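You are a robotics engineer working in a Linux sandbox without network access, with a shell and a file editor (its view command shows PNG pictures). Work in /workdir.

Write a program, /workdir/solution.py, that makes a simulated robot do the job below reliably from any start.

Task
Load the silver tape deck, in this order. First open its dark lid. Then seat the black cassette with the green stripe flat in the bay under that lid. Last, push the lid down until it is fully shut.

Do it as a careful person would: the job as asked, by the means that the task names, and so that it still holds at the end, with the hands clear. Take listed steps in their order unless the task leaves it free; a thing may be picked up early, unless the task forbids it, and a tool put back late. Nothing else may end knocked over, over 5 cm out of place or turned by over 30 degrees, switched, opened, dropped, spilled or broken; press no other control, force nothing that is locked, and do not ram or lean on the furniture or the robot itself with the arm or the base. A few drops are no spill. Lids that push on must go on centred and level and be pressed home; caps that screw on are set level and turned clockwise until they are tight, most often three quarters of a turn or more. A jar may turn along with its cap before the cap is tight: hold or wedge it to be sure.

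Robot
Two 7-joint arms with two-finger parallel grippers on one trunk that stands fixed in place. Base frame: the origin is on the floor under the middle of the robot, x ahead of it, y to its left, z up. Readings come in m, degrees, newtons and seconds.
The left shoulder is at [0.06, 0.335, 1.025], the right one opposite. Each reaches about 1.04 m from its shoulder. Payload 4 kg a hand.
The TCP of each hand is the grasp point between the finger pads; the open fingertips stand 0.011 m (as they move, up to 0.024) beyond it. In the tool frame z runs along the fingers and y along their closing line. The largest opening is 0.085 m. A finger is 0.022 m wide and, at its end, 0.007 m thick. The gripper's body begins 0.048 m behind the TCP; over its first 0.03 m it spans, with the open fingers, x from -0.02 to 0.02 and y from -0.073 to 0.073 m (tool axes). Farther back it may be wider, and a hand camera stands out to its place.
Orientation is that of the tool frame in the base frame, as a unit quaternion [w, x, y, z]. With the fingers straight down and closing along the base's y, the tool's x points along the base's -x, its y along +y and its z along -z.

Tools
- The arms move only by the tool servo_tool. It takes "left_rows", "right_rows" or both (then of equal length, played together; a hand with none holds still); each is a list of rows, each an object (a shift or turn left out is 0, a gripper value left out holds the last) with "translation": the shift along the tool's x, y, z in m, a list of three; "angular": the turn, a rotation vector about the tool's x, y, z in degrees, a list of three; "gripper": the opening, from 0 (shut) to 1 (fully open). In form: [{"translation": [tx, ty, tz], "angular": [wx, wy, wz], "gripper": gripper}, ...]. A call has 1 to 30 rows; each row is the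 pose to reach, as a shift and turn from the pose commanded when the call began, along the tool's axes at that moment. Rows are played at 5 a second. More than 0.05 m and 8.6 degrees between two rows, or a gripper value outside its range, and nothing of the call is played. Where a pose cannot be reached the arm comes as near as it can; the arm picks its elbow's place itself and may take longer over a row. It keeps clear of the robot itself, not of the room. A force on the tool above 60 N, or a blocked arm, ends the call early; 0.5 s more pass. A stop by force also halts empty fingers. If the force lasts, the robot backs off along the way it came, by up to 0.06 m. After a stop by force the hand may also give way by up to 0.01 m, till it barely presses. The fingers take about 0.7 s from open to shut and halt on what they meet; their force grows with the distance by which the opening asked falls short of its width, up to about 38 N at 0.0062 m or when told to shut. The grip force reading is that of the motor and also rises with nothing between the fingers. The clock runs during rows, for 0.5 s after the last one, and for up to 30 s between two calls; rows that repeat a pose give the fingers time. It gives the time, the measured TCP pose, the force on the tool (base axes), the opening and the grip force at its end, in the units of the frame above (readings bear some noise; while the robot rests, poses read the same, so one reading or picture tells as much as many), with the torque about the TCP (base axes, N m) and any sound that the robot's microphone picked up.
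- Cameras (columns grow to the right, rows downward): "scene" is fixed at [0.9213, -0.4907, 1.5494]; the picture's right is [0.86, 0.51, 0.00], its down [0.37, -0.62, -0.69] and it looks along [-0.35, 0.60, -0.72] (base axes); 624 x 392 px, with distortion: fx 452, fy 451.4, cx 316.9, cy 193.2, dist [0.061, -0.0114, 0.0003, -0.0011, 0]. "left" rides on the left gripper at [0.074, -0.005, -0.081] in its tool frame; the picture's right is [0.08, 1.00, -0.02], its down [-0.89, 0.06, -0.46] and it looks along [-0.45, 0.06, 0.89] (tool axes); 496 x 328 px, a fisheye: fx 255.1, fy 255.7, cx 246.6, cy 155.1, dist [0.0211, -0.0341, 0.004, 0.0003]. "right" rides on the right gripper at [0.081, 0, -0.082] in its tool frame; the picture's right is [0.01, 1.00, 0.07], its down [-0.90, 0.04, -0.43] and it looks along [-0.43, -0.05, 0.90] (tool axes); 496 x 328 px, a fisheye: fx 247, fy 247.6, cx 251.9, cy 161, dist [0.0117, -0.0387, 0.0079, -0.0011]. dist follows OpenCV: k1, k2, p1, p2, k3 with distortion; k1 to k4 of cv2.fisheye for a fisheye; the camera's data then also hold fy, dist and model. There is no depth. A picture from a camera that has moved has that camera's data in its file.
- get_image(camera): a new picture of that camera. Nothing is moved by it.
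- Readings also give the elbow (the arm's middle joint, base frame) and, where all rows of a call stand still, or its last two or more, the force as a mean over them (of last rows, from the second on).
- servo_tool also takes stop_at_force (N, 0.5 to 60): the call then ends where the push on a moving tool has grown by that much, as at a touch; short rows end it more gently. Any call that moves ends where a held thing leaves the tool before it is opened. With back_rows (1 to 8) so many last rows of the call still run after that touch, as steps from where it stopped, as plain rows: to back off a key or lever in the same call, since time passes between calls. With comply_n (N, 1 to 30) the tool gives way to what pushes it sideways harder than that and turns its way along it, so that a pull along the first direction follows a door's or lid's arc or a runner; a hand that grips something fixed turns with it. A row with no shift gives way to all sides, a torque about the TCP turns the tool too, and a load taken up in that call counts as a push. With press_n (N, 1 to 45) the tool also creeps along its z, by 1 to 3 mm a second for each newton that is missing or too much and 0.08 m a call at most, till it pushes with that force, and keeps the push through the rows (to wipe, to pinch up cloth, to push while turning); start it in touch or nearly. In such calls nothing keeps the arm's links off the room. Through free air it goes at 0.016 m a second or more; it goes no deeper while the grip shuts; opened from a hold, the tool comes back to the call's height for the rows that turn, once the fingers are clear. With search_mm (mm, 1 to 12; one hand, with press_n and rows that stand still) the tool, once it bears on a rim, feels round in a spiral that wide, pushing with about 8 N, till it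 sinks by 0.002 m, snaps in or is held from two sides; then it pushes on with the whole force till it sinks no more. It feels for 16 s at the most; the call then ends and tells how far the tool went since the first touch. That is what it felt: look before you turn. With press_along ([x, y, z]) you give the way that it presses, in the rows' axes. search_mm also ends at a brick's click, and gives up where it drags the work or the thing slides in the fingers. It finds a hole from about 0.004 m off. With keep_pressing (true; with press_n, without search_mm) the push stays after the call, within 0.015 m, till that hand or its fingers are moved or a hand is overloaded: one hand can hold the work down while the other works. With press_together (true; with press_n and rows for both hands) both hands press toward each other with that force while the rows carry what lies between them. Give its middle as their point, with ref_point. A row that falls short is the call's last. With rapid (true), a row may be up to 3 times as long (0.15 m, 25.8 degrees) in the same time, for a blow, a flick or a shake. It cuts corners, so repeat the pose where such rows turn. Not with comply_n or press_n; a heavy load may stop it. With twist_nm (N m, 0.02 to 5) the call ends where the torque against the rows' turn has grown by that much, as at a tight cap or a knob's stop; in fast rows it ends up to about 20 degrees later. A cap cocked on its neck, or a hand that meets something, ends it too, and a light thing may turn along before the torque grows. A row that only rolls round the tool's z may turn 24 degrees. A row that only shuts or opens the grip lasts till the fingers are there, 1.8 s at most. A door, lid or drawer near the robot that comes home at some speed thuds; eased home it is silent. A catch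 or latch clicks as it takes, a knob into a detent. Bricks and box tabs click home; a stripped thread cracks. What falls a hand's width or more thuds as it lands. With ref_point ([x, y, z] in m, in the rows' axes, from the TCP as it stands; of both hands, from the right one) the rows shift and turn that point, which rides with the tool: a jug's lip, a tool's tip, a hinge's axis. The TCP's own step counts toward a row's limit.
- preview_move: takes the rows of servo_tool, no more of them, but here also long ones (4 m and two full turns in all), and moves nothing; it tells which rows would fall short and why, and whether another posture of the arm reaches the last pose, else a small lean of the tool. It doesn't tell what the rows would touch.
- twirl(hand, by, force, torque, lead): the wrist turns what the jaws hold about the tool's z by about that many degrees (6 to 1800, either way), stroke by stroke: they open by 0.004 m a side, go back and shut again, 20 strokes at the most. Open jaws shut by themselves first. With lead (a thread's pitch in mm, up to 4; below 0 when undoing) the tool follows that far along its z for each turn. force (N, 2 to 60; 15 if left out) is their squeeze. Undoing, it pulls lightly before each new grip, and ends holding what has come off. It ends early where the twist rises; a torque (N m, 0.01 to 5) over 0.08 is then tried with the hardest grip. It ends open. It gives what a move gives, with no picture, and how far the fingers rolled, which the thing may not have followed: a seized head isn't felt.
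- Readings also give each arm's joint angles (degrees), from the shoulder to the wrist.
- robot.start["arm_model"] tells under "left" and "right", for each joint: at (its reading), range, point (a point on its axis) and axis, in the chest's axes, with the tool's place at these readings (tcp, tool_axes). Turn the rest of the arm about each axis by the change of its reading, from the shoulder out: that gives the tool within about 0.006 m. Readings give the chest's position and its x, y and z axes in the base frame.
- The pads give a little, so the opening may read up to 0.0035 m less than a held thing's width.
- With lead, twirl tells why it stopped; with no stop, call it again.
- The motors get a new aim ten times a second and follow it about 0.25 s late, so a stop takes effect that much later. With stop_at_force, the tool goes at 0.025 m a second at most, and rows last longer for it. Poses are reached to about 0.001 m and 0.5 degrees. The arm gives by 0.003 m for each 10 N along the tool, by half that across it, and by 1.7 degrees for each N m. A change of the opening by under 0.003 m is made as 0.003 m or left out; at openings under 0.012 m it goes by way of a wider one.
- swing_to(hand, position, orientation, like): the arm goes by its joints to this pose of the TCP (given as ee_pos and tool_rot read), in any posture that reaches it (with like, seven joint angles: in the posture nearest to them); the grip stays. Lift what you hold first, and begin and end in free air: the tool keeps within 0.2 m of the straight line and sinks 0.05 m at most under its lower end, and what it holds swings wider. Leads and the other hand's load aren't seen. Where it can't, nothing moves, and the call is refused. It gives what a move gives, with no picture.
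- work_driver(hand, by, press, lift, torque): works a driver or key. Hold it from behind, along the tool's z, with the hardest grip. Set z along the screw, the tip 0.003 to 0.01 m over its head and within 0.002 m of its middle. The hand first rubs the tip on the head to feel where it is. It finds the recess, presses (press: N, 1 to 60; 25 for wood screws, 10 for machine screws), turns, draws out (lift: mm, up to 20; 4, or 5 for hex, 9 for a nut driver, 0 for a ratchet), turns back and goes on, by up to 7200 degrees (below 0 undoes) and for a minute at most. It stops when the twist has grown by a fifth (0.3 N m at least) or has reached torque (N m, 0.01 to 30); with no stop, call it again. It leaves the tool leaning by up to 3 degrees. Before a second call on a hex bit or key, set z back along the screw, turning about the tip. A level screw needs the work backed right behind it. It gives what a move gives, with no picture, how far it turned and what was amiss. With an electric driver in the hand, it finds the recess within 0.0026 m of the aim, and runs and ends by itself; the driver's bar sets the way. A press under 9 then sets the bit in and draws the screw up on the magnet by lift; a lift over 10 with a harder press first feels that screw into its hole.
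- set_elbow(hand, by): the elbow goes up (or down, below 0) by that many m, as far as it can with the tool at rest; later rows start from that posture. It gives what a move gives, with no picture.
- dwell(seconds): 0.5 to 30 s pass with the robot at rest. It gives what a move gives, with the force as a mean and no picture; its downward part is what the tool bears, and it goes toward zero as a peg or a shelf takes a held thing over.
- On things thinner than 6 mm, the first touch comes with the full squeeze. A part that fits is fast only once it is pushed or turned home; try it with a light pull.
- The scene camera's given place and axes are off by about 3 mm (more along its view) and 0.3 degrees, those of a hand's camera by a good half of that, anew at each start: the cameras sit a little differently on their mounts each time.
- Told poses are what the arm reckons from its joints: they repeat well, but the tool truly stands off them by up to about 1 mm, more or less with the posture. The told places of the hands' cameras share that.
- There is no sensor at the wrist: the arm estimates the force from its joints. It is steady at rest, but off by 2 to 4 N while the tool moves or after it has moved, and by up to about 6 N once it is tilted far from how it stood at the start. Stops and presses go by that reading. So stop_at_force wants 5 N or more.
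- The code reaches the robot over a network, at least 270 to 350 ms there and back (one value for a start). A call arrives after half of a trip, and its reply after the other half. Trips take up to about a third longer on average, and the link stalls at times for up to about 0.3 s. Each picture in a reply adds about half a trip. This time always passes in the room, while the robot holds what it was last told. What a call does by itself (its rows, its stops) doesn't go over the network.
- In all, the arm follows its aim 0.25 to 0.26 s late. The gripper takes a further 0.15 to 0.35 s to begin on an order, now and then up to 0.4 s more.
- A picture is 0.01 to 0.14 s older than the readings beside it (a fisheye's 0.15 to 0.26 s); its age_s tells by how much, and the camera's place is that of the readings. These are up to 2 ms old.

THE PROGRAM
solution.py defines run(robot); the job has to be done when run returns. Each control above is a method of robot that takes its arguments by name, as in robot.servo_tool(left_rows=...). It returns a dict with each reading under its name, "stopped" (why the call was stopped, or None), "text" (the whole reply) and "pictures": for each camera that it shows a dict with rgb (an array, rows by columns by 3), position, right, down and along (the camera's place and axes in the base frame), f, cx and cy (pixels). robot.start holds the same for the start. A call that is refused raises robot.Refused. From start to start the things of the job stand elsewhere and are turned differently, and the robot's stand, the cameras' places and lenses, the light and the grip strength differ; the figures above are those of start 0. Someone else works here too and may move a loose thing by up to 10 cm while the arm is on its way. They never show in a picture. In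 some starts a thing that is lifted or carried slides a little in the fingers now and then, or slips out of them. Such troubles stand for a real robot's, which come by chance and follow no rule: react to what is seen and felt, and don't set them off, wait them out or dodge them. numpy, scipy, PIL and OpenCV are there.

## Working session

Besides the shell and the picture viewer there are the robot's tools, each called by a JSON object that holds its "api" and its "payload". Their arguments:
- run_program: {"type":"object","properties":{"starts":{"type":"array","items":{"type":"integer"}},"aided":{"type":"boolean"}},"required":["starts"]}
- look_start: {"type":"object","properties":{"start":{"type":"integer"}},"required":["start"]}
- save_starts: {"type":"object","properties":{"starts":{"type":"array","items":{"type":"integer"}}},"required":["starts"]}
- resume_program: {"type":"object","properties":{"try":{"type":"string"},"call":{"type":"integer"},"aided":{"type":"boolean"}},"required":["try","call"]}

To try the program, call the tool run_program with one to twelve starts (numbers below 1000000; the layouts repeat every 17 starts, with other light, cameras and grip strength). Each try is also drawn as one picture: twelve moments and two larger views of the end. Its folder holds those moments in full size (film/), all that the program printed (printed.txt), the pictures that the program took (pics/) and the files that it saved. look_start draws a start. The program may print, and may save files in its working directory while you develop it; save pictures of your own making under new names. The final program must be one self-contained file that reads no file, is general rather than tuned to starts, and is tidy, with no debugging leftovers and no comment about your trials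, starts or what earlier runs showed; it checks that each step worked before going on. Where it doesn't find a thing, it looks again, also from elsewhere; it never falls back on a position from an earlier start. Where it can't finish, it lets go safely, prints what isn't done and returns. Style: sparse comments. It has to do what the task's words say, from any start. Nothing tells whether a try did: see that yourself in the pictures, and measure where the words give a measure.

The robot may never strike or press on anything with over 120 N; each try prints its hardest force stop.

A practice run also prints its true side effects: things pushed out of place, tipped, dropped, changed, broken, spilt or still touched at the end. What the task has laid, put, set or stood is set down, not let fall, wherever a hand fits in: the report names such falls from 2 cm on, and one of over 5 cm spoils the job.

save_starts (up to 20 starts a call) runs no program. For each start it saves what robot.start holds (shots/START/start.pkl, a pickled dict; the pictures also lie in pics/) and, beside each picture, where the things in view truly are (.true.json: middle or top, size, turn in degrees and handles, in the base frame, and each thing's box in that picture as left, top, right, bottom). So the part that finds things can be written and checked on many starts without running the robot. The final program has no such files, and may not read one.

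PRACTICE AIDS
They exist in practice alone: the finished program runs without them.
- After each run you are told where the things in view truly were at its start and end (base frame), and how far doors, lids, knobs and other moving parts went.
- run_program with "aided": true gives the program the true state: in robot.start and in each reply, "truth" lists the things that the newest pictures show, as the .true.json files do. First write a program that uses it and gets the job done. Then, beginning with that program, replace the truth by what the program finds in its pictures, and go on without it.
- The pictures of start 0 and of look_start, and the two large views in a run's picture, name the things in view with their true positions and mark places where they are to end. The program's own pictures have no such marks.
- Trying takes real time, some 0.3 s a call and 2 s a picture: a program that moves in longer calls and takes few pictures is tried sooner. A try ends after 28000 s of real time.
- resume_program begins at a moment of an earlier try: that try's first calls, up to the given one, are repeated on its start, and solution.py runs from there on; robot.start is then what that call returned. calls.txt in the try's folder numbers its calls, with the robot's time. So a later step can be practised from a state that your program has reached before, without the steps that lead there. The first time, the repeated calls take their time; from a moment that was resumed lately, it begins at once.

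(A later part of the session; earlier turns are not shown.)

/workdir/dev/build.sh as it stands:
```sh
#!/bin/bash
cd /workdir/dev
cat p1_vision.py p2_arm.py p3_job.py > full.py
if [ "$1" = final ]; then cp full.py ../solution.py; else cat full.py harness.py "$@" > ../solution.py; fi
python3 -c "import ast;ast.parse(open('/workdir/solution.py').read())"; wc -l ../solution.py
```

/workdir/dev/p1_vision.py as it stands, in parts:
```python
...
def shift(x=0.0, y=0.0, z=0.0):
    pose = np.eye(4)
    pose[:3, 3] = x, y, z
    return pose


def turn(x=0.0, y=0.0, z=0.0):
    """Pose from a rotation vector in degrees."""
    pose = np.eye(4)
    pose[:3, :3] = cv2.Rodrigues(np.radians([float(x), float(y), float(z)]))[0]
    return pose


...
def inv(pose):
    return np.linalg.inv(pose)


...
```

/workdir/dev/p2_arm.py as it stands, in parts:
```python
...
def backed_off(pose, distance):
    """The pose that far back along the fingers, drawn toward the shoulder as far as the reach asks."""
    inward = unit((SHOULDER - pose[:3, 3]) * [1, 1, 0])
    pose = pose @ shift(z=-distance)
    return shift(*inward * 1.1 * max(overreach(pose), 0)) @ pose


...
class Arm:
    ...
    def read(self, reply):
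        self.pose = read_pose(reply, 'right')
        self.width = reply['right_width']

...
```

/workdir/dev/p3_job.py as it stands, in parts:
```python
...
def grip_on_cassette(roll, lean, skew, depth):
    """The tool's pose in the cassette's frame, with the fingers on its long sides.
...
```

```bash
cd /workdir/dev; cat p2_arm.py
```

```text
# ---------------------------------------------------------------- the working arm

SHOULDER = np.array([0.06, -0.335, 1.025])
WRIST_TO_TCP, WRIST_REACH = 0.3095, 0.723
OPEN = 0.085
CAMERA_BODY = box(45, 105, -25, 25, -110, -62)
WRIST_BODY = box(-45, 45, -45, 45, -180, -78)


def tool(pitch=0.0, roll=0.0):
    """The tool's axes, pitched ahead from straight down and then rolled about the fingers."""
    return turn(y=180 - pitch) @ turn(z=roll)


def read_pose(reply, hand):
    pose = shift(*reply[hand + '_ee_pos'])
    pose[:3, :3] = Rotation.from_quat(np.roll(reply[hand + '_tool_rot'], -1)).as_matrix()
    return pose


def bearing(point):
    return np.degrees(np.arctan2(point[1] - SHOULDER[1], point[0] - SHOULDER[0]))


def coordinates(pose):
    """Position, lean and roll of the tool; the roll runs from one stop of the wrist (0) to the other (360)."""
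    lean = unit(np.cross(-UP, pose[:3, 2])) * (180 - tilt_of(pose))
    roll = yaw_of(inv(turn(*lean) @ tool()) @ pose)
    return np.r_[pose[:3, 3], lean, (roll + bearing(pose[:3, 3])) % 360]


def pose_from(values):
    return shift(*values[:3]) @ turn(*values[3:6]) @ tool(0, values[6] - bearing(values))


def overreach(pose):
    return np.linalg.norm(apply(pose, [0, 0, -WRIST_TO_TCP]) - SHOULDER) - WRIST_REACH


def in_reach(pose):
    """Whether the arm gets to the pose and a little above it."""
    return max(overreach(pose), overreach(shift(z=0.015) @ pose)) < 0 and 20 < coordinates(pose)[6] < 340


def first_in_reach(poses):
    poses = list(poses)
    return next(filter(in_reach, poses), poses[-1])


def backed_off(pose, distance):
    """The pose that far back along the fingers, drawn toward the shoulder as far as the reach asks."""
    inward = unit((SHOULDER - pose[:3, 3]) * [1, 1, 0])
    pose = pose @ shift(z=-distance)
    return shift(*inward * 1.1 * max(overreach(pose), 0)) @ pose


def gap(one, other):
    """Distance and angle between two poses."""
    step = inv(one) @ other
    return np.linalg.norm(step[:3, 3]), np.linalg.norm(rotvec(step))


def is_near(one, other, distance, angle):
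    return bool(np.all(np.less(gap(one, other), (distance, angle))))


def between(start, end, stride):
    start, end = coordinates(start), coordinates(end)
    count = max(int(np.ceil(np.linalg.norm((end - start)[:3]) / stride)), 1)
    while True:
        poses = [pose_from(values) for values in np.linspace(start, end, count + 1)]
        if abs(end[6] - start[6]) < 20 * count and all(is_near(a, b, 0.048, 8) for a, b in zip(poses, poses[1:])):
            return poses[1:]
        count += 1


class Arm:
    """The right arm. aim is the pose last commanded, pose the one measured."""

    def __init__(self, robot):
        self.robot = robot
        self.mount = np.zeros(6)
        self.read(robot.start)
        self.aim = self.pose

    def read(self, reply):
        self.pose = read_pose(reply, 'right')
        self.width = reply['right_width']

    def swing(self, pose):
        """Go by the joints, into a posture with the elbow up."""
        quaternion = np.roll(Rotation.from_matrix(pose[:3, :3]).as_quat(), 1)
        joints = [bearing(pose[:3, 3]), 20, 0, 80, 0, 80, 180 - coordinates(pose)[6]]
        self.read(self.robot.swing_to(hand='right', position=pose[:3, 3].tolist(), orientation=quaternion.tolist(),
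                                      like=[float(angle) for angle in joints]))
        self.aim = self.pose

    def move(self, *poses, opening=None, stride=0.03, touching=False, **options):
        """Go through the poses; tells whether that was done without a stop."""
        poses = [self.aim, *poses]
        path = [pose for start, end in zip(poses, poses[1:]) for pose in between(start, end, stride)] + poses[-1:]
        for first in range(0, len(path), 20):
            part = path[first:first + 20]
            rows = [{'translation': step[:3, 3].tolist(), 'angular': rotvec(step).tolist()}
                    for step in inv(self.aim) @ part]
            if opening is not None:
                rows = [{**row, 'gripper': opening / OPEN} for row in rows]
            reply = self.robot.servo_tool(right_rows=rows, **options)
            self.read(reply)
            self.aim = part[-1]
            if reply['stopped'] or 'out of reach' in reply['text']:
                self.aim = self.pose
                return False
        if not touching:
            self.aim = self.pose
        return is_near(poses[-1], self.pose, 0.02, 5)

    def grip(self, opening):
        self.move(opening=opening, touching=True)
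        return self.width

    def look(self):
        picture = self.robot.get_image(camera='right')['pictures']['right']
        return View(picture, self.mount, [(self.pose, block) for block in finger_blocks(self.width)])


def park_left_hand(robot):
    pose = read_pose(robot.start, 'left')
    way = apply(inv(pose), [0.36, 0.42, max(pose[2, 3], 1.16)])
    count = int(np.linalg.norm(way) / 0.04) + 1
    robot.servo_tool(left_rows=[{'translation': (way * (i + 1) / count).tolist()} for i in range(count)])
```

```bash
cd /workdir/dev; cat p3_job.py
```

```text
# ---------------------------------------------------------------- the job

SEAT = shift(-0.049, 0, FLOOR + 0.006)
SIDE_VIEW = shift(-0.14, -0.02, 0.075) @ tool(30, 90)
ROUND_VIEWS = [shift(-0.2, 0, 0.13) @ tool(18, 15), SIDE_VIEW, shift(-0.15, 0.02, 0.08) @ tool(30, 270),
               shift(-0.18, 0, 0.06) @ tool(45, 180)]
BEFORE_LID = shift(-0.145, 0, 0.09) @ tool(40, 180)
CLEAR = shift(-0.24, 0, 0.16) @ tool(30, 180)
APPROACH_OPENING = 0.078
CARRY_HEIGHT = -0.003
GRIPPING_TIPS = np.array([[x, y, tip_reach(0.064)] for x in (-0.011, 0.011) for y in (-0.039, 0.039)])


class Unfinished(Exception):
    pass


def hand_points(opening):
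    blocks = finger_blocks(opening) + [CAMERA_BODY, WRIST_BODY]
    return np.concatenate([list(product(*np.linspace(*block, 5).T)) for block in blocks])


HAND_POINTS = np.concatenate([hand_points(APPROACH_OPENING), hand_points(0.064)])


def grip_on_cassette(roll, lean, skew, depth):
    """The tool's pose in the cassette's frame, with the fingers on its long sides.

    It leans along those sides and is skewed across them; the higher finger reaches depth below the top.
    """
    axes = turn(y=skew) @ turn(lean) @ tool(0, roll)
    pads = apply(axes, [[[x, y, tip_reach(0.064)] for x in (-0.011, 0.011)] for y in (-0.032, 0.032)])
    along = 0.009 * np.sin(np.radians(lean)) - pads[..., 1].mean()
    up = 0.006 - depth - pads[..., 2].min(1).max()
    return shift(up * np.tan(np.radians(skew)), along, up) @ axes


class Job:
    def __init__(self, robot):
        self.robot = robot
        self.arm = Arm(robot)
        self.overview = self.deck = self.lid = self.cassette = self.held = None

    # Looking

    def survey(self):
        """Pictures of the whole work top, each from another place."""
        yield View(self.robot.get_image(camera='scene')['pictures']['scene'])
        for y, roll in ((-0.1, 180), (0.12, 150), (-0.32, 200)):
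            self.arm.move(shift(0.55, y, 1.08) @ tool(45, roll), opening=OPEN)
            yield self.arm.look()
        yield View(self.robot.get_image(camera='scene')['pictures']['scene'])

    def get_ready(self):
        park_left_hand(self.robot)
        for x, y in ((0.4, -0.25), (0.33, -0.3), (0.48, -0.2)):
            try:
                return self.arm.swing(shift(x, y, 1.18) @ tool(0, 15))
            except self.robot.Refused:
                continue

    def find_deck(self):
        planes = [(np.eye(4), box(450, 1050, -550, 550, 0, z)) for z in (770, 850, 930)]
        for view in self.survey():
            for lid in (0, None):
                deck = search_deck(view, planes, lid, LEVEL)
                if deck is not None and self.measure_deck(deck):
                    self.overview = view
                    return
        raise Unfinished('the tape deck was not found')

    def measure_deck(self, deck):
        """Look from all round; that gives the deck's pose and the hand camera's true place."""
        views = []
        for stand in ROUND_VIEWS:
            self.arm.move(deck @ stand, opening=OPEN)
            views.append(self.arm.look())
            if len(views) == 1:
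                planes = [(deck, box(-260, -20, -120, 120, 0, z)) for z in (-45, -14, 15)]
                deck = search_deck(views[0], planes, None, LEVEL)
                if deck is None:
                    return False
        deck, _ = fit(views, deck, deck_shape(None), LEVEL, WIDE, MOUNT_FREEDOM)
        self.lid = lid_angle(views[1], deck)
        self.deck, shares = fit(views, deck, deck_shape(self.lid), LEVEL, mount_freedom=MOUNT_FREEDOM)
        return self.lid is not None and np.median(shares) > 0.45

    def inspect_deck(self):
        """Update the deck's place and its lid's angle."""
        self.arm.move(self.deck @ SIDE_VIEW, opening=OPEN)
        view = self.arm.look()
        deck = search_deck(view, [(self.deck, box(-260, -20, -120, 120, 0, -13.9))], None, FLAT, [self.deck])
        lid = None if deck is None else lid_angle(view, deck)
        if lid is None:
            self.arm.move(self.deck @ CLEAR)
            self.find_deck()
        else:
            self.deck, self.lid = fit([view], deck, deck_shape(lid), FLAT)[0], lid

    def over(self, pose, pitch, roll):
        """A place to look at something from, clear of the open lid."""
        x, y, z = apply(inv(self.deck), pose[:3, 3])
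        return self.deck @ shift(min(x - 0.05, -0.13), y, max(z + 0.085, 0.055)) @ tool(pitch, roll)

    def cassette_views(self):
        if self.cassette is None:
            yield self.overview
        else:
            for rise, pitch, roll in ((0, 30, 90), (0.07, 40, 180)):
                self.arm.move(shift(z=rise) @ self.over(self.cassette, pitch, roll), opening=OPEN)
                yield self.arm.look()
        yield from self.survey()

    def find_cassette(self):
        """Find it on the top, on the deck or leaning against it; gives the close pictures of it."""
        lying = [(self.deck, box(-500, 100, -450, 450, 0, -50.7)), (self.deck, box(-190, 10, -90, 90, 0, -4))]
        leaning = [(self.deck @ shift(-0.168, 0, FLOOR) @ turn(y=-slope), box(-70, 40, -130, 130, 0, 12))
                   for slope in (25, 45, 65)]
        for view in self.cassette_views():
            for planes in (lying, leaning):
                pose = search_cassette(view, planes, LOOSE if view.screens else FLAT)
                views = None if pose is None else self.measure_cassette(pose)
                if views:
                    return views
        raise Unfinished('the black cassette with the green stripe was not found')

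    def measure_cassette(self, pose):
        """Fix its pose by two close pictures that agree."""
        views = []
        for pitch, roll in ((30, 90), (45, 180), (30, 250), (20, 130), (30, 50)):
            self.arm.move(self.over(pose, pitch, roll), opening=OPEN)
            view = self.arm.look()
            seen = search_cassette(view, [(pose, box(-140, 140, -140, 140, 0, 6))], LOOSE)
            if seen is None:
                continue
            views = views + [view] if is_near(seen, pose, 0.008, 10) else [view]
            pose, shares = fit(views, seen, label_shape, LOOSE)
            if len(views) > 1 and min(shares) > 0.4:
                self.cassette = self.settled(views, pose)
                return views
        return None

    def settled(self, views, pose):
        """Fit the pose anew as a level one if the cassette lies on the bare top."""
        if tilt_of(pose) < 3 and pose[2, 3] < self.deck[2, 3] + FOOT + 0.01:
            return fit(views, shift(*pose[:3, 3]) @ turn(z=yaw_of(pose)), label_shape, LEVEL)[0]
        return pose

    def is_seated(self, views):
        if not is_near(self.cassette, self.deck @ SEAT, 0.06, 181):
            return False
        for view in views:
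            view.screens.append((self.cassette, CASSETTE * 1.04))
        self.deck, _ = fit(views, self.deck, deck_shape(self.lid), FLAT, WIDE)
        pose = inv(self.deck) @ self.cassette
        x, y, z = pose[:3, 3] - SEAT[:3, 3]
        outer = apply(pose, corners(CASSETTE))
        between_bars = outer[:, 0].min() > BARS[0][1, 0] - 0.001 and abs(y) < 0.0035
        return between_bars and x < 0.006 and abs(z) < 0.003 and tilt_of(pose) < 1.8 and abs(pose[0, 1]) < 0.1

    # The lid

    def on_lid(self, angle, point, pitch, finger):
        """The tool's pose that brings a point of the fingers to a point of the lid."""
        spot = apply(turn(y=angle), point)
        return self.deck @ shift(*spot) @ tool(pitch, 180) @ shift(*-np.array(finger))

    def lift_tab(self, squeeze):
        """Pinch the tab by its sides and raise the lid until the fingers fit under it."""
        arm, start = self.arm, 0 if self.lid < 3 else self.lid
        finger = [0.006, 0, tip_reach(0.039) - 0.0035]
        arc = [self.on_lid(angle, [-0.1025, 0, 0.002], 47 - 0.5 * angle, finger)
               for angle in start + (32 - start) * np.linspace(0, 1, 9) ** 1.5]
        arm.move(arc[0] @ shift(z=-0.02), opening=0.052, stride=0.015)
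        if arm.move(arc[0], stop_at_force=10):
            arm.grip(squeeze)
            arm.move(*arc[1:], touching=True)
            arm.grip(0.052)
        arm.move(arm.aim @ shift(z=-0.025), self.deck @ BEFORE_LID, stride=0.012)

    def push_lid_up(self):
        finger = [0.011, 0, tip_reach(0.052)]
        arc = [self.on_lid(angle, [-0.075, 0, -0.0015], 50, finger) for angle in np.linspace(self.lid - 12, 97, 12)]
        if self.arm.move(arc[0] @ shift(z=-0.04), opening=0.052, stride=0.02):
            self.arm.move(*arc, stride=0.012, touching=True)
            self.arm.move(self.arm.aim @ shift(z=-0.03), self.deck @ BEFORE_LID)

    def open_lid(self):
        squeeze = 0.037
        for _ in range(6):
            if self.lid > 90:
                return
            if self.lid < 23:
                self.lift_tab(squeeze)
                squeeze = 0
            else:
                self.push_lid_up()
            self.inspect_deck()
        raise Unfinished('the lid did not open')

    def shut_lid(self):
        arm = self.arm
        for press in (0.008, 0.014, 0.02, 0.026):
            if self.lid > 45:
                hook = [self.on_lid(angle, [-0.107, 0, 0.004], 55, [-0.011, 0, tip_reach(0) - 0.012])
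                        for angle in np.linspace(self.lid + 8, 38, 11)]
                arm.move(self.deck @ shift(-0.11, 0, 0.15) @ tool(55, 180), opening=0)
                if arm.move(shift(z=0.025) @ hook[0], stride=0.02):
                    arm.move(*hook, stride=0.012, touching=True)
                self.lid = 30
            arc = [self.on_lid(angle, [-0.097, 0, 0.0055], 40, [-0.011, 0, tip_reach(0)])
                   for angle in np.linspace(self.lid + 12, 3, 8)]
            if arm.move(*arc, opening=0, stride=0.012, touching=True):
                arm.move(shift(z=-0.005 - press) @ arc[-1], stride=0.001, touching=True)
            arm.move(shift(z=0.03) @ arm.pose, stride=0.012)
            self.inspect_deck()
            if self.lid < 1.8:
                return
        raise Unfinished('the lid did not shut fully')

    # The cassette

    def is_free(self, pose):
        """Whether the hand clears the top and the deck."""
        points = apply(inv(self.deck) @ pose, HAND_POINTS)
        for part, block in fixed_parts([BODY] + WALLS + KEYS + BARS) + lid_parts(self.lid):
            local = apply(inv(part), points)
            if ((local > block[0] - 0.0008) & (local < block[1] + 0.0008)).all(1).any():
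                return False
        return points[:, 2].min() > FOOT - 0.002

    def holding_at(self, held, edge, least_pitch):
        """The tool's pose with the cassette's near edge and the fingertips just over a place.

        The far edge is pitched up as far as the arm's reach asks.
        """
        def pitched(pitch):
            pose = turn(y=-pitch) @ shift(0.032, 0, 0.006) @ inv(held)
            return shift(*edge) @ shift(z=max(0.0015 - apply(pose, GRIPPING_TIPS)[:, 2].min(), 0)) @ pose

        poses = [pitched(pitch) for pitch in range(50)]
        steep = [pose for pose in poses if abs(pose[2, 1]) >= np.sin(np.radians(least_pitch))]
        return first_in_reach(self.deck @ pose for pose in steep or poses)

    def release_pose(self, held):
        return self.holding_at(held, [-0.08, 0, FLOOR + 0.002], 19)

    def plan_grip(self):
        """The plainest grip that can be reached here and at the bay, in the cassette's frame, or None."""
        rolls = {roll: coordinates(self.cassette @ tool(0, roll))[6] for roll in (90, 270)}

        def cost(choice):
            roll, lean, skew, depth = choice
            camera_sinks = lean * (roll - 180) > 0
            turning = abs(rolls[roll] - roll - 20) + roll / 2
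            return abs(lean) * (1 + camera_sinks) + 2.5 * abs(skew) - 3000 * depth + turning / 100

        if tilt_of(self.cassette) < 3 and self.cassette[2, 3] < self.deck[2, 3] + FOOT + 0.012:
            choices = product(rolls, range(-15, 16, 3), [0], [0.0105, 0.009])
        else:
            choices = [choice for choice in product(rolls, range(-30, 31, 6), range(-16, 17, 2), [0.01, 0.007, 0.005])
                       if choice[3] + 0.0011 * abs(choice[2]) < 0.023]
        for choice in sorted(choices, key=cost):
            grip = grip_on_cassette(*choice)
            pose = self.cassette @ grip
            if in_reach(pose) and self.is_free(pose) and tilt_of(self.release_pose(inv(grip)) @ inv(grip)) < 35:
                return grip
        return None

    def still_there(self, view):
        pose, (share,) = fit([view], self.cassette, label_shape, LEVEL, WIDE)
        return share > 0.3 and is_near(pose, self.cassette, 0.006, 4)

    def pick(self, grip, views):
        arm = self.arm
        pose = self.cassette @ grip
        arm.move(backed_off(pose, 0.09), opening=OPEN)
        arm.move(backed_off(pose, 0.032), stride=0.015)
        view = arm.look()
        if self.still_there(view):
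            views = views + [view]
            self.cassette = self.settled(views, fit(views, self.cassette, label_shape, LOOSE)[0])
            pose = self.cassette @ grip
            arm.move(backed_off(pose, 0.015), opening=APPROACH_OPENING, stride=0.008)
            if arm.move(pose, stop_at_force=8) and self.still_there(arm.look()):
                if abs(arm.grip(0) - 0.064) < 0.005:
                    self.held = inv(grip)
                    return True
                arm.grip(APPROACH_OPENING)
        arm.move(backed_off(arm.aim, 0.02), backed_off(pose, 0.09), stride=0.015)
        return False

    def carry(self, *poses, **options):
        """Move with the cassette; tells whether it is still in the fingers."""
        arrived = self.arm.move(*poses, **options)
        self.cassette = self.arm.pose @ self.held
        if not arrived:
            self.arm.grip(0)
        if self.arm.width < 0.055:
            self.held = None
            self.arm.move(backed_off(self.arm.aim, 0.04), stride=0.012)
        elif not arrived:
            raise Unfinished('the way to the bay is blocked')
        return self.held is not None

    def aim_at_bay(self):
        """See the held cassette and the bay in one picture; gives the pose to let go in."""
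        arm = self.arm
        view = arm.look()
        seen = search_cassette(view, [(arm.pose @ self.held, box(-20, 30, -40, 40, 0, 6))], IN_FINGERS)
        if seen is not None:
            self.held = inv(arm.pose) @ seen
        view.screens.append((arm.pose @ self.held, CASSETTE * 1.05))
        deck, (share,) = fit([view], self.deck, deck_shape(self.lid), FLAT * [1, 1, 1, 1, 1, 0.02])
        if share > 0.4:
            self.deck = deck
        return self.release_pose(self.held)

    def insert(self):
        arm = self.arm
        too_near = max(apply(inv(self.deck), self.cassette[:3, 3])[0] + 0.24, 0)
        way = [shift(z=0.014) @ arm.aim]
        if self.cassette[2, 3] < self.deck[2, 3] + FLOOR:
            way.append(backed_off(shift(*-too_near * self.deck[:3, 0]) @ arm.aim, 0.03))
            way += [self.holding_at(self.held, [x, y, CARRY_HEIGHT], pitch)
                    for x, y, pitch in ((-0.258, 0.02, 0), (-0.205, 0, 0), (-0.15, 0, 7))]
        if not self.carry(*way, self.holding_at(self.held, [-0.084, 0, CARRY_HEIGHT], 19)):
            return
        if not self.carry(shift(z=0.005) @ self.aim_at_bay(), stride=0.005):
            return
        release = self.aim_at_bay()
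        if self.carry(shift(z=0.004) @ release, release, stride=0.002, touching=True):
            arm.grip(0.072)
            self.held, self.cassette = None, self.deck @ SEAT
            arm.move(arm.aim @ shift(z=-0.05), stride=0.012)

    def slide(self, goal, twist=0.0, sink=0.0):
        """Rest two fingertips on the cassette and slide its middle to a place."""
        arm, cassette = self.arm, self.cassette
        top = apply(cassette, [0, 0, 0.006])
        sideways = np.clip(np.degrees(np.arcsin(-cassette[:3, 2] @ self.deck[:3, 1])), -15, 15)
        fingers = turn(sideways) @ tool(42, 180) @ shift(0.011, 0, -tip_reach(0.04))
        first = shift(*top) @ turn(z=yaw_of(self.deck) - twist / 2) @ fingers
        last = shift(*goal[:2], top[2] - sink) @ turn(z=yaw_of(self.deck) + twist / 2) @ fingers
        if arm.move(shift(z=0.04) @ first, shift(z=0.008) @ first, opening=0.04, stride=0.012):
            if arm.move(shift(z=-0.004) @ first, stride=0.002, touching=True):
                bearing_down = shift(z=arm.pose[2, 3] - first[2, 3] - 0.0025)
                arm.move(bearing_down @ first, bearing_down @ last, stride=0.002, touching=True)
        arm.move(shift(z=0.04) @ arm.aim, stride=0.01)

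    def draw_forward(self):
        """Draw a cassette that lies on the keys to the deck's front by its far edge; the keys bear no load."""
        arm, pose = self.arm, inv(self.deck) @ self.cassette
        start = apply(pose, corners(CASSETTE))[:, 0].max() + 0.012
        finish = -0.142 + (0.032 if abs(pose[0, 0]) > 0.6 else 0.05)
        fingers = tool(35, 180) @ shift(0.011, 0, -tip_reach(0.04))
        first, last = (self.deck @ shift(x + 0.006, np.clip(pose[1, 3], -0.03, 0.03), -0.01) @ fingers
                       for x in (start, finish))
        if arm.move(backed_off(shift(z=0.02) @ first, 0.05), shift(z=0.02) @ first, opening=0.04, stride=0.015):
            arm.move(first, last, stride=0.005, stop_at_force=8)
        arm.move(shift(0.004, 0, 0.04) @ arm.aim, stride=0.01)

    def nudge(self):
        """Bring a cassette that can't be gripped into the bay, or to where it can be."""
        pose = inv(self.deck) @ self.cassette
        middle = self.cassette[:3, 3]
        if pose[2, 3] > FLOOR and abs(pose[1, 3]) < 0.085:
            if apply(pose, corners(CASSETTE))[:, 0].min() < KEYS[0][1, 0]:
                self.draw_forward()
            else:
                twist = np.clip((90 - yaw_of(pose)) % 180 - 90, -30, 30)
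                lined_up = abs(twist) < 8 and abs(pose[1, 3]) < 0.004
                x = SEAT[0, 3] if lined_up else min(pose[0, 3] + 0.006, SEAT[0, 3])
                self.slide(apply(self.deck, [x, 0, 0]), twist)
        elif tilt_of(pose) > 20:
            downhill = unit(self.cassette[:3, 2] * [1, 1, 0])
            self.slide(middle + 0.018 * downhill, sink=pose[2, 3] - FOOT - 0.008)
        else:
            too_far = overreach(shift(*middle + 0.03 * UP) @ tool())
            self.slide(middle - self.deck[:3, 0] * np.clip(1.2 * too_far + 0.008, 0.015, 0.06))

    def load_cassette(self):
        missed = None
        for _ in range(12):
            views = self.find_cassette()
            if self.is_seated(views):
                return
            grip = self.plan_grip()
            if grip is None or (missed is not None and is_near(missed, self.cassette, 0.004, 3)):
                missed = None
                self.nudge()
            elif self.pick(grip, views):
                self.insert()
            else:
                missed = self.cassette
        raise Unfinished('the cassette could not be seated')

    def withdraw(self):
        arm = self.arm
        if self.held is not None:
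            arm.move(shift(z=-0.12) @ arm.aim, stop_at_force=6)
            arm.grip(APPROACH_OPENING)
        if self.deck is not None:
            arm.move(arm.aim @ shift(z=-0.05), stride=0.015)
            arm.move(self.deck @ CLEAR, opening=OPEN)


def run(robot):
    job = Job(robot)
    steps = [('find the tape deck', job.find_deck), ('open the lid', job.open_lid),
             ('seat the cassette', job.load_cassette), ('shut the lid', job.shut_lid)]
    try:
        job.get_ready()
        while steps:
            steps[0][1]()
            steps.pop(0)
        print('Done: the cassette is seated and the lid is shut.')
    except (Unfinished, robot.Refused) as trouble:
        print(f"Stopped, as {trouble}. Not done: {', '.join(name for name, _ in steps)}.")
    job.withdraw()
```

```bash
cd /workdir/dev; cat harness.py; echo ------; cat x1.py; echo -----; cat c1.py; echo ----; cat t5.py; echo ----; cat dw.py
```

```text
# ================= development harness =================
import pickle, sys, traceback
np.set_printoptions(precision=1, suppress=True, linewidth=200)
_log = open('log.txt', 'w')
def L(*a):
    print(*a, file=_log, flush=True)

class Spy:
    def __init__(self, robot):
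        self._r = robot; self.start = robot.start; self.Refused = robot.Refused; self.n = 0; self.calls = 0; self.truth = robot.start.get('truth'); self.t = 0
    def get_image(self, **kw):
        r = self._r.get_image(**kw); self.n += 1; self.calls += 1
        self.truth = r.get('truth')
        J = self.job
        pickle.dump(dict(pictures=r['pictures'], truth=self.truth, pose=J.arm.pose, width=J.arm.width, mount=J.arm.mount.copy(), deck=J.deck, lid=J.lid, cassette=J.cassette, held=J.held), open(f'p{self.n:02d}.pkl', 'wb'))
        L(f'      #{self.calls} pic p{self.n:02d}', kw['camera'])
        return r
    def __getattr__(self, name):
        f = getattr(self._r, name)
        def g(**kw):
            self.calls += 1
            try: r = f(**kw)
            except self.Refused as e:
                L('      REFUSED', name, e); print('REFUSED', name, e); raise
            self.t = r.get('t', self.t); self.last = r
            notes = {k: v for k, v in r.items() if not k.startswith(('left_', 'right_', 'chest')) and k not in ('text', 't', 'truth', 'pictures', 'stops so far') and not k.startswith('stopped in') and 'joints allow' not in k and v}
            L(f'      #{self.calls} t{self.t}', name, len(kw.get('right_rows', [])), r.get('right_ee_pos'), 'F', r.get('right_force'), 'w', r.get('right_width'), r.get('right_finger_force'), 'q', np.round(r.get('right_joint angles')).astype(int), notes or '')
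            if notes: print(f'#{self.calls} t{self.t}', str(notes).replace(' (right hand)', '').replace("'stopped': ", '')[:55])
            return r
        return g

def _state(job):
    out = []
    th = job.robot.truth or []
    if job.deck is not None:
        out += ['deck', job.deck[:3, 3] * 1000, round(yaw_of(job.deck), 1), 'lid', job.lid]
        for t in th:
            if t['name'] == 'tape deck lid':
                out += ['ERR', (job.deck[:3, 3] - t['pivot']) * 1000, 'true', t['now']]; break
    if job.cassette is not None:
        c = inv(job.deck) @ job.cassette
        out += ['cas', job.cassette[:3, 3] * 1000, 'rel', c[:3, 3] * 1000, round(yaw_of(c), 1), 'tilt', round(tilt_of(c), 1)]
        cs = [t for t in th if t['name'] == 'cassette tape']
        if cs:
            now = job.cassette if job.held is None else job.arm.pose @ job.held
            t = min(cs, key=lambda t: np.linalg.norm(now[:3, 3] - t['centre']))
            out += ['ERR', (now[:3, 3] - t['centre']) * 1000, 'tilt', t['tilt']]
    if job.held is not None:
        out += ['held', job.held[:3, 3] * 1000, np.degrees(job.held[:2, 2])]
    return out

def _wrap(name):
    f = getattr(Job, name)
    def g(self, *a, **k):
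        L('>', name)
        r = f(self, *a, **k)
        L('<', name, r if isinstance(r, (bool, np.bool_, type(None))) else '*', *_state(self))
        _seq.append(name[:9] + {True: '+', False: '-'}.get(r if isinstance(r, (bool, np.bool_)) else None, ''))
        return r
    setattr(Job, name, g)
_seq = []
for _n in ['measure_deck', 'inspect_deck', 'measure_cassette', 'is_seated', 'lift_tab', 'push_lid_up', 'shut_lid', 'pick', 'aim_at_bay', 'insert', 'slide', 'draw_forward', 'set_down']:
    if hasattr(Job, _n): _wrap(_n)
_init = Job.__init__
def _i(self, robot):
    robot.job = self; _init(self, robot)
Job.__init__ = _i
_run = run
def run(robot):
    spy = Spy(robot)
    try: (globals().get('experiment') or _run)(spy)
    finally:
        print(' '.join(s for s in _seq if not s.startswith(('inspect', 'measure_', 'aim', 'is_seated-'))), 't', spy.t, 'pics', spy.n)
------

def _truth(job, tag):
    th = job.robot._r.get_image(camera='right')['truth'] + job.robot._r.get_image(camera='scene')['truth']
    cs = [t for t in th if t['name'] == 'cassette tape']
    if not cs: return
    t = min(cs, key=lambda t: np.linalg.norm(job.cassette[:3, 3] - t['centre']))
    msg = (tag, 'true rel', apply(inv(job.deck), t['centre']) * 1000, 'yaw', round(t['yaw'] + 90 - yaw_of(job.deck)), 'tilt', t['tilt'])
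    print(*msg); L(*msg)

def drop_at(job, u, v, w, pitch, yaw):
    arm = job.arm
    pose = job.deck @ shift(u, v, w) @ turn(y=-pitch) @ turn(z=yaw) @ inv(job.held)
    lifted = raised(arm.aim, max(job.deck[2, 3] + 0.018 - job.cassette[2, 3], 0.025))
    if not job.carry(shift(z=0.015) @ arm.aim, lifted, shift(z=max(0.03 - w, 0.005)) @ pose, pose, stride=0.02): return
    arm.grip(0.075); job.held = None
    arm.move(arm.aim @ shift(z=-0.04))
    _truth(job, f'DROP {u, v, w, pitch, yaw}')

_insert = Job.insert
def _sabotage(self):
    if DROPS and DROPS[0] == 'under':
        DROPS.pop(0); a = self.arm; p0 = a.aim
        self.carry(shift(z=0.08) @ p0, shift(0.5, 0.12, 1.0) @ turn(85) @ tool(0, 180)); self.robot.get_image(camera='left')
        if not self.carry(shift(z=0.08) @ p0, shift(z=0.01) @ p0): return
    if DROPS: drop_at(self, *DROPS.pop(0))
    else: _insert(self)
Job.insert = _sabotage
_slide = Job.slide
def _s(self, *a, **k):
    r = _slide(self, *a, **k); _truth(self, 'SLID'); return r
Job.slide = _s
_shove = Job.draw_forward
def _s2(self, *a):
    r = _shove(self, *a); _truth(self, 'SHOVED'); return r
Job.draw_forward = _s2
-----
DROPS = [(-0.185, 0.01, 0.03, 28, 0), (-0.128, 0.012, 0.018, 22, 0)]
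----
from dw import *
import full
J=Job.__new__(Job); J.lid=97
log=[]
g0=full.grip_on_cassette
def g(*c): log.append(c); return g0(*c)
full.grip_on_cassette=g
for piv,yaw in [((.946,-.081,.863),3),((.932,-.025,.861),6),((.87,-.15,.86),-4)]:
    J.deck=shift(*piv)@turn(z=yaw)
    for u in (-.15,-.142,-.134,-.126):
        out=[]
        for v,y in [(0,0),(0.02,15),(0,-20),(0,40),(0,180)]:
            J.cassette=J.deck@shift(u,v,-.007)@turn(z=y); t=time.time()
            r=J.plan_grip(); out.append(None if r is None else log[-1])
        print(u,out,round(time.time()-t,1))
----
import sys,pickle,glob,time,os
sys.path.insert(0,'/workdir/dev')
from full import *
np.set_printoptions(precision=1,suppress=True,linewidth=200)
def load(f):
    r=pickle.load(open(f,'rb')); cam,pic=list(r['pictures'].items())[0]
    v=View(pic) if cam=='scene' else View(pic,r['mount'],[(r['pose'],b) for b in finger_blocks(r['width'])])
    v.r=r
    return v
def draw(v,items,k=1.5):
    im=cv2.resize(np.ascontiguousarray(v.picture['rgb'][:,:,::-1]),None,fx=k,fy=k,interpolation=cv2.INTER_CUBIC)
    im=(255*(im/255.)**0.7).astype(np.uint8)
    for pose,shape in items:
        if pose is None: continue
        e=shape(v,pose)
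        if not len(e): continue
        off=match_edges(v,pose,e,2)[2]
        for p,o in zip(v.project(apply(pose,e[:,0])),off):
            cv2.circle(im,tuple(np.round(((p+.5)*k-.5)*16).astype(int).tolist()),14,(0,255,0) if abs(o)<.6 else (0,255,255) if abs(o)<1.2 else (0,0,255),-1,cv2.LINE_AA,4)
    return im
def sheet(ims,cols):
    H=max(i.shape[0] for i in ims);W=max(i.shape[1] for i in ims)
    ims=[cv2.copyMakeBorder(i,0,H-i.shape[0],0,W-i.shape[1],0) for i in ims]
    while len(ims)%cols: ims.append(ims[0]*0)
    cv2.imwrite('/workdir/v/z.png',np.vstack([np.hstack(ims[i:i+cols]) for i in range(0,len(ims),cols)]))
```

View /workdir/start0/pics/000_scene.png

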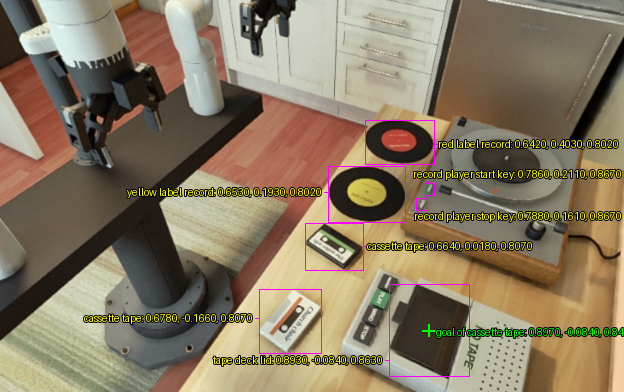

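```bash
cd /workdir; ls; ls tries 2>/dev/null | tail -20; cat shots/0/pics/*scene*.true.json | head -c 3500
```

```text
dev
pics
runs
shots
solution.py
start0
v
{"time_s": 0.0, "things": [{"name": "tape deck lid", "centre": [0.893, -0.084, 0.863], "handles": [[0.846, -0.087, 0.864]], "moves": "turns", "axis": [-0.05, 1.0, 0.0], "pivot": [0.946, -0.081, 0.863], "now": -0.0, "shut_open": [0.0, 100.0], "box": [389, 284, 469, 376]}, {"name": "cassette tape", "centre": [0.664, 0.018, 0.807], "size": [0.1, 0.064, 0.012], "yaw": 171.0, "tilt": 0, "foot_top_z": [0.801, 0.813], "box": [305, 223, 363, 270]}, {"name": "tape deck bay", "top": [0.897, -0.084, 0.845], "size": [0.104, 0.068], "yaw": -87.0}, {"name": "yellow label record", "centre": [0.653, 0.193, 0.802], "size": [0.175, 0.175, 0.002], "yaw": 0.0, "tilt": 0, "foot_top_z": [0.801, 0.803], "box": [328, 166, 405, 222]}, {"name": "cassette tape", "centre": [0.678, -0.166, 0.807], "size": [0.1, 0.064, 0.012], "yaw": -95.0, "tilt": 0, "foot_top_z": [0.801, 0.813], "box": [259, 289, 321, 353]}, {"name": "red label record", "centre": [0.642, 0.403, 0.802], "size": [0.175, 0.175, 0.002], "yaw": 32.0, "tilt": 0, "foot_top_z": [0.801, 0.803], "box": [365, 120, 434, 164]}, {"name": "record player start key", "centre": [0.786, 0.211, 0.867], "handles": [[0.786, 0.211, 0.869]], "moves": "slides", "axis": [0.0, 0.0, -1.0], "now": -0.0, "shut_open": [0.0, 0.002], "box": [425, 183, 434, 195]}, {"name": "lid", "centre": [0.772, -0.332, 0.891], "size": [0.044, 0.044, 0.018], "yaw": 92.0, "tilt": 0, "foot_top_z": [0.882, 0.9]}, {"name": "record player stop key", "centre": [0.788, 0.161, 0.867], "handles": [[0.788, 0.161, 0.869]], "moves": "slides", "axis": [0.0, 0.0, -1.0], "now": -0.0, "shut_open": [0.0, 0.002], "box": [416, 198, 427, 210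]}]}
```

```bash
cd /workdir/dev; python3 - <<'E'
s=open('p3_job.py').read()
s=s.replace("""        self.overview = self.deck = self.lid = self.cassette = self.held = None
""","""        self.overview = self.deck = self.lid = self.cassette = self.held = None
        self.heading = 0
""")
s=s.replace("pose = turn(y=-pitch) @ shift(0.032, 0, 0.006) @ inv(held)","pose = turn(y=-pitch) @ shift(0.032, 0, 0.006) @ turn(z=self.heading) @ inv(held)")
s=s.replace("""        for choice in sorted(choices, key=cost):
            grip = grip_on_cassette(*choice)
            pose = self.cassette @ grip
""","""        for roll, lean, skew, depth in sorted(choices, key=cost):
            grip = grip_on_cassette(roll, lean, skew, depth)
            pose = self.cassette @ grip
            self.heading = 180 if grip[0, 2] < -0.01 else 0  # at the bay the hand can only lean toward the robot
""")
s=s.replace("finish = -0.142 +","finish = -0.146 +")
open('p3_job.py','w').write(s)
s=open('x1.py').read()
s=s.replace("lifted = raised(arm.aim, max(job.deck[2, 3] + 0.018 - job.cassette[2, 3], 0.025))","lifted = backed_off(arm.aim, max(job.deck[2, 3] + 0.018 - job.cassette[2, 3], 0.025))")
open('x1.py','w').write(s)
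E
./build.sh; python3 t5.py
```

```text
1063 ../solution.py
-0.15 [(90, 18, -10, 0.01), (90, 0, -14, 0.007), (90, 18, -4, 0.01), (270, -18, -8, 0.01), (270, -18, 10, 0.01)] 0.0
-0.142 [(90, 24, -10, 0.01), None, (90, 24, -2, 0.01), (270, -18, -10, 0.007), (270, -24, 10, 0.01)] 0.0
-0.134 [None, None, (90, 24, -4, 0.01), None, None] 0.1
-0.126 [None, None, (90, 30, -2, 0.01), None, None] 0.1
-0.15 [(90, 18, -10, 0.01), (90, 0, -16, 0.005), (90, 24, -2, 0.01), (270, -18, -8, 0.01), (270, -18, 10, 0.01)] 0.0
-0.142 [(90, 6, -14, 0.007), None, (90, 30, 0, 0.01), (270, -18, -10, 0.007), (270, -6, 14, 0.007)] 0.0
-0.134 [None, None, (90, 30, -2, 0.01), None, None] 0.1
-0.126 [None, None, (90, 30, -4, 0.01), None, None] 0.1
-0.15 [(90, 0, 0, 0.01), (90, 0, 0, 0.01), (90, 0, 0, 0.01), (90, 0, 0, 0.01), (90, 0, 0, 0.01)] 0.0
-0.142 [(90, 0, 0, 0.01), (90, 0, 0, 0.01), (90, 0, 0, 0.01), (90, 0, 0, 0.01), (90, 0, 0, 0.01)] 0.0
-0.134 [(90, 0, -2, 0.01), (90, 0, -2, 0.01), (90, 0, -2, 0.01), (270, -6, 0, 0.01), (90, 0, 2, 0.01)] 0.0
-0.126 [(90, 0, -2, 0.01), (270, -6, -4, 0.01), (90, 6, 0, 0.01), (270, -6, 0, 0.01), (90, 0, 2, 0.01)] 0.0
```

{"api": "run_program", "payload": {"starts": [7,9,10,11], "aided": true}}

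```text
start 7: the program ran to its end; ended at 132 s after 60 calls; force stops 0; side effects: none; picture: runs/014_start7/film.png
truly, at the start (base frame, m): tape deck lid middle [0.879, -0.186, 0.865], turned to -0.0 degrees (shut 0.0, open 100.0); cassette tape middle [0.698, -0.092, 0.808], turned -149.0 degrees; tape deck bay top [0.883, -0.186, 0.846], turned -93.0 degrees; yellow label record middle [0.671, 0.116, 0.803], turned -6.0 degrees; record player stop key middle [0.801, 0.069, 0.868], slid to -0.0 (shut 0.0, open 0.002); record player start key middle [0.804, 0.119, 0.868], slid to -0.0 (shut 0.0, open 0.002); tape deck rewind key middle [0.795, -0.127, 0.849], slid to -0.0 (shut 0.0, open 0.003); red label record middle [0.682, 0.325, 0.803], turned 25.0 degrees; tape deck play key middle [0.793, -0.163, 0.849], slid to -0.0 (shut 0.0, open 0.003); cassette tape middle [0.656, -0.244, 0.808], turned -101.0 degrees; tape deck fast forward key middle [0.791, -0.199, 0.849], slid to -0.0 (shut 0.0, open 0.003)
truly, at the end (base frame, m): tape deck lid middle [0.879, -0.186, 0.865], turned to -0.0 degrees (shut 0.0, open 100.0); cassette tape middle [0.881, -0.186, 0.852], turned -92.0 degrees; tape deck bay top [0.882, -0.186, 0.846], turned -93.0 degrees; tape deck play key middle [0.792, -0.163, 0.849], slid to -0.0 (shut 0.0, open 0.003); tape deck fast forward key middle [0.791, -0.199, 0.849], slid to -0.0 (shut 0.0, open 0.003); tape deck rewind key middle [0.794, -0.127, 0.849], slid to -0.0 (shut 0.0, open 0.003); tape deck stop key middle [0.789, -0.235, 0.849], slid to -0.0 (shut 0.0, open 0.003); cassette tape middle [0.656, -0.244, 0.808], turned -101.0 degrees; tape deck middle [0.899, -0.187, 0.832], turned -93.0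 degrees; tall speaker middle [0.747, -0.45, 0.897], turned -115.0 degrees; record player stop key middle [0.801, 0.069, 0.868], slid to -0.0 (shut 0.0, open 0.002); record player start key middle [0.804, 0.119, 0.868], slid to -0.0 (shut 0.0, open 0.002); archive bench slide top drawer middle [0.764, -0.2, 0.676], slid to 0.0 (shut 0.0, open 0.368); slide scanner power switch middle [0.851, -0.455, 0.862], slid to 0.0 (shut 0.0, open 0.014); yellow label record middle [0.671, 0.116, 0.803], turned -6.0 degrees; record player tone arm middle [0.962, 0.085, 0.905], turned to -0.0 degrees (shut 0.0, open 4.0)
truly, parts that move: tape deck lid turns from 0 (shut) to 100 (open) degrees: -0 at the start, -0 to 97.2 on the way, -0 at the end; record player stop key slides from 0 (shut) to 2 (open) mm: -0 at the start, -0 to -0 on the way, -0 at the end; record player start key slides from 0 (shut) to 2 (open) mm: -0 at the start, -0 to -0 on the way, -0 at the end; tape deck rewind key slides from 0 (shut) to 3 (open) mm: -0 at the start, -0 to -0 on the way, -0 at the end; tape deck play key slides from 0 (shut) to 3 (open) mm: -0 at the start, -0 to -0 on the way, -0 at the end; tape deck fast forward key slides from 0 (shut) to 3 (open) mm: -0 at the start, -0 to -0 on the way, -0 at the end; tape deck stop key slides from 0 (shut) to 3 (open) mm: -0 at the start, -0 to -0 on the way, -0 at the end; archive bench slide top drawer slides from 0 (shut) to 368 (open) mm: 0 at the start, 0 to 0 on the way, 0 at the end
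Done: the cassette is seated and the lid is shut.
lift_tab push_lid_ pick+ insert is_seated+ shut_lid t 132.2 pics 17

start 9: the program ran to its end; ended at 155 s after 71 calls; force stops 0; side effects: none; picture: runs/014_start9/film.png
truly, at the start (base frame, m): tape deck lid middle [0.859, -0.1, 0.858], turned to -0.0 degrees (shut 0.0, open 100.0); cassette tape middle [0.637, -0.008, 0.802], turned -174.0 degrees; tape deck bay top [0.863, -0.1, 0.84], turned -92.0 degrees
truly, at the end (base frame, m): tape deck lid middle [0.859, -0.1, 0.858], turned to -0.0 degrees (shut 0.0, open 100.0); cassette tape middle [0.862, -0.099, 0.846], turned -93.0 degrees; tape deck bay top [0.863, -0.1, 0.84], turned -92.0 degrees; tape deck fast forward key middle [0.771, -0.116, 0.843], slid to -0.0 (shut 0.0, open 0.003); tape deck play key middle [0.772, -0.08, 0.843], slid to -0.0 (shut 0.0, open 0.003); tape deck stop key middle [0.77, -0.152, 0.843], slid to -0.0 (shut 0.0, open 0.003); tape deck rewind key middle [0.773, -0.044, 0.843], slid to -0.0 (shut 0.0, open 0.003); cassette tape middle [0.638, -0.164, 0.802], turned -100.0 degrees; box of gauze pads middle [0.688, -0.303, 0.848], turned 89.0 degrees; tape deck middle [0.88, -0.101, 0.826], turned -92.0 degrees; record player stop key middle [0.775, 0.152, 0.862], slid to -0.0 (shut 0.0, open 0.002); record player start key middle [0.776, 0.202, 0.862], slid to -0.0 (shut 0.0, open 0.002); archive bench slide top drawer middle [0.745, -0.117, 0.669], slid to 0.0 (shut 0.0, open 0.368); slide scanner power switch middle [0.838, -0.369, 0.856], slid to 0.0 (shut 0.0, open 0.014); yellow label record middle [0.643, 0.196, 0.797], turned -4.0 degrees; record player tone arm middle [0.935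, 0.173, 0.899], turned to -0.0 degrees (shut 0.0, open 4.0)
truly, parts that move: tape deck lid turns from 0 (shut) to 100 (open) degrees: -0 at the start, -0 to 97.5 on the way, -0 at the end; tape deck fast forward key slides from 0 (shut) to 3 (open) mm: -0 at the start, -0 to -0 on the way, -0 at the end; tape deck play key slides from 0 (shut) to 3 (open) mm: -0 at the start, -0 to -0 on the way, -0 at the end; tape deck stop key slides from 0 (shut) to 3 (open) mm: -0 at the start, -0 to -0 on the way, -0 at the end; tape deck rewind key slides from 0 (shut) to 3 (open) mm: -0 at the start, -0 to -0 on the way, -0 at the end; record player stop key slides from 0 (shut) to 2 (open) mm: -0 at the start, -0 to -0 on the way, -0 at the end; archive bench slide top drawer slides from 0 (shut) to 368 (open) mm: 0 at the start, 0 to 0 on the way, 0 at the end; slide scanner power switch slides from 0 (shut) to 14 (open) mm: 0 at the start, 0 to 0 on the way, 0 at the end
#66 t143.1 {'heard': 'thud'}
Done: the cassette is seated and the lid is shut.
lift_tab push_lid_ pick- pick+ insert is_seated+ shut_lid t 154.8 pics 21

start 10: the program ran to its end; ended at 136 s after 61 calls; force stops 0; side effects: none; picture: runs/014_start10/film.png
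truly, at the start (base frame, m): tape deck lid middle [0.841, -0.149, 0.862], turned to -0.0 degrees (shut 0.0, open 100.0); cassette tape middle [0.586, -0.023, 0.805], turned 68.0 degrees; tape deck bay top [0.844, -0.149, 0.843], turned -91.0 degrees; yellow label record middle [0.623, 0.146, 0.8], turned -4.0 degrees; cassette tape middle [0.62, -0.214, 0.805], turned -99.0 degrees; record player stop key middle [0.755, 0.103, 0.865], slid to -0.0 (shut 0.0, open 0.002); record player start key middle [0.756, 0.153, 0.865], slid to -0.0 (shut 0.0, open 0.002); mug middle [0.655, -0.377, 0.847], turned 107.0 degrees; red label record middle [0.628, 0.356, 0.8], turned 27.0 degrees; tape deck stop key middle [0.752, -0.201, 0.846], slid to -0.0 (shut 0.0, open 0.003)
truly, at the end (base frame, m): tape deck lid middle [0.841, -0.149, 0.862], turned to -0.0 degrees (shut 0.0, open 100.0); cassette tape middle [0.843, -0.149, 0.849], turned -91.0 degrees; tape deck bay top [0.844, -0.149, 0.843], turned -91.0 degrees; tape deck play key middle [0.754, -0.129, 0.846], slid to -0.0 (shut 0.0, open 0.003); tape deck fast forward key middle [0.753, -0.165, 0.846], slid to -0.0 (shut 0.0, open 0.003); tape deck rewind key middle [0.755, -0.093, 0.846], slid to -0.0 (shut 0.0, open 0.003); tape deck stop key middle [0.752, -0.201, 0.846], slid to -0.0 (shut 0.0, open 0.003); cassette tape middle [0.62, -0.214, 0.805], turned -99.0 degrees; tape deck middle [0.861, -0.15, 0.829], turned -91.0 degrees; mug middle [0.655, -0.377, 0.847], turned 107.0 degrees; lid middle [0.854, -0.343, 0.89], turned -58.0 degrees; record player stop key middle [0.755, 0.103, 0.865], slid to -0.0 (shut 0.0, open 0.002); pill bottle middle [0.854, -0.343, 0.847], turned -58.0 degrees; record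 player start key middle [0.756, 0.153, 0.865], slid to -0.0 (shut 0.0, open 0.002); archive bench slide top drawer middle [0.726, -0.167, 0.673], slid to 0.0 (shut 0.0, open 0.368); slide scanner power switch middle [0.821, -0.419, 0.859], slid to 0.0 (shut 0.0, open 0.014)
truly, parts that move: tape deck lid turns from 0 (shut) to 100 (open) degrees: -0 at the start, -0 to 97.5 on the way, -0 at the end; record player stop key slides from 0 (shut) to 2 (open) mm: -0 at the start, -0 to -0 on the way, -0 at the end; record player start key slides from 0 (shut) to 2 (open) mm: -0 at the start, -0 to -0 on the way, -0 at the end; tape deck stop key slides from 0 (shut) to 3 (open) mm: -0 at the start, -0 to -0 on the way, -0 at the end; tape deck play key slides from 0 (shut) to 3 (open) mm: -0 at the start, -0 to -0 on the way, -0 at the end; tape deck fast forward key slides from 0 (shut) to 3 (open) mm: -0 at the start, -0 to -0 on the way, -0 at the end; tape deck rewind key slides from 0 (shut) to 3 (open) mm: -0 at the start, -0 to -0 on the way, -0 at the end; archive bench slide top drawer slides from 0 (shut) to 368 (open) mm: 0 at the start, 0 to 0 on the way, 0 at the end
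Done: the cassette is seated and the lid is shut.
lift_tab push_lid_ pick+ insert is_seated+ shut_lid t 136.0 pics 17

start 11: the program ran to its end; ended at 148 s after 66 calls; force stops 0; side effects: none; picture: runs/014_start11/film.png
truly, at the start (base frame, m): tape deck lid middle [0.857, -0.127, 0.872], turned to -0.0 degrees (shut 0.0, open 100.0); cassette tape middle [0.596, 0.005, 0.816], turned 11.0 degrees; tape deck bay top [0.86, -0.127, 0.854], turned -92.0 degrees; yellow label record middle [0.641, 0.169, 0.811], turned -4.0 degrees; cassette tape middle [0.635, -0.191, 0.816], turned -100.0 degrees; record player stop key middle [0.773, 0.125, 0.876], slid to -0.0 (shut 0.0, open 0.002); record player start key middle [0.774, 0.175, 0.876], slid to -0.0 (shut 0.0, open 0.002)
truly, at the end (base frame, m): tape deck lid middle [0.857, -0.127, 0.872], turned to -0.0 degrees (shut 0.0, open 100.0); cassette tape middle [0.858, -0.126, 0.86], turned -92.0 degrees; tape deck bay top [0.86, -0.127, 0.854], turned -92.0 degrees; tape deck play key middle [0.77, -0.107, 0.857], slid to -0.0 (shut 0.0, open 0.003); tape deck fast forward key middle [0.769, -0.143, 0.857], slid to -0.0 (shut 0.0, open 0.003); tape deck rewind key middle [0.771, -0.071, 0.857], slid to -0.0 (shut 0.0, open 0.003); tape deck stop key middle [0.768, -0.179, 0.857], slid to -0.0 (shut 0.0, open 0.003); cassette tape middle [0.635, -0.191, 0.816], turned -100.0 degrees; tape deck middle [0.877, -0.128, 0.84], turned -92.0 degrees; record player stop key middle [0.773, 0.125, 0.876], slid to -0.0 (shut 0.0, open 0.002); record player start key middle [0.774, 0.175, 0.876], slid to -0.0 (shut 0.0, open 0.002); archive bench slide top drawer middle [0.742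, -0.144, 0.683], slid to 0.0 (shut 0.0, open 0.368); slide scanner power switch middle [0.835, -0.397, 0.87], slid to 0.0 (shut 0.0, open 0.014); yellow label record middle [0.641, 0.169, 0.811], turned -4.0 degrees; record player tone arm middle [0.933, 0.146, 0.913], turned to -0.0 degrees (shut 0.0, open 4.0); slide scanner scan key middle [0.835, -0.469, 0.87], slid to -0.0 (shut 0.0, open 0.002)
truly, parts that move: tape deck lid turns from 0 (shut) to 100 (open) degrees: -0 at the start, -0 to 97.1 on the way, -0 at the end; record player stop key slides from 0 (shut) to 2 (open) mm: -0 at the start, -0 to -0 on the way, -0 at the end; record player start key slides from 0 (shut) to 2 (open) mm: -0 at the start, -0 to -0 on the way, -0 at the end; tape deck play key slides from 0 (shut) to 3 (open) mm: -0 at the start, -0 to -0 on the way, -0 at the end; tape deck fast forward key slides from 0 (shut) to 3 (open) mm: -0 at the start, -0 to -0 on the way, -0 at the end; tape deck rewind key slides from 0 (shut) to 3 (open) mm: -0 at the start, -0 to -0 on the way, -0 at the end; tape deck stop key slides from 0 (shut) to 3 (open) mm: -0 at the start, -0 to -0 on the way, -0 at the end; archive bench slide top drawer slides from 0 (shut) to 368 (open) mm: 0 at the start, 0 to 0 on the way, 0 at the end
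Done: the cassette is seated and the lid is shut.
lift_tab push_lid_ pick+ insert is_seated+ shut_lid t 147.9 pics 18
```

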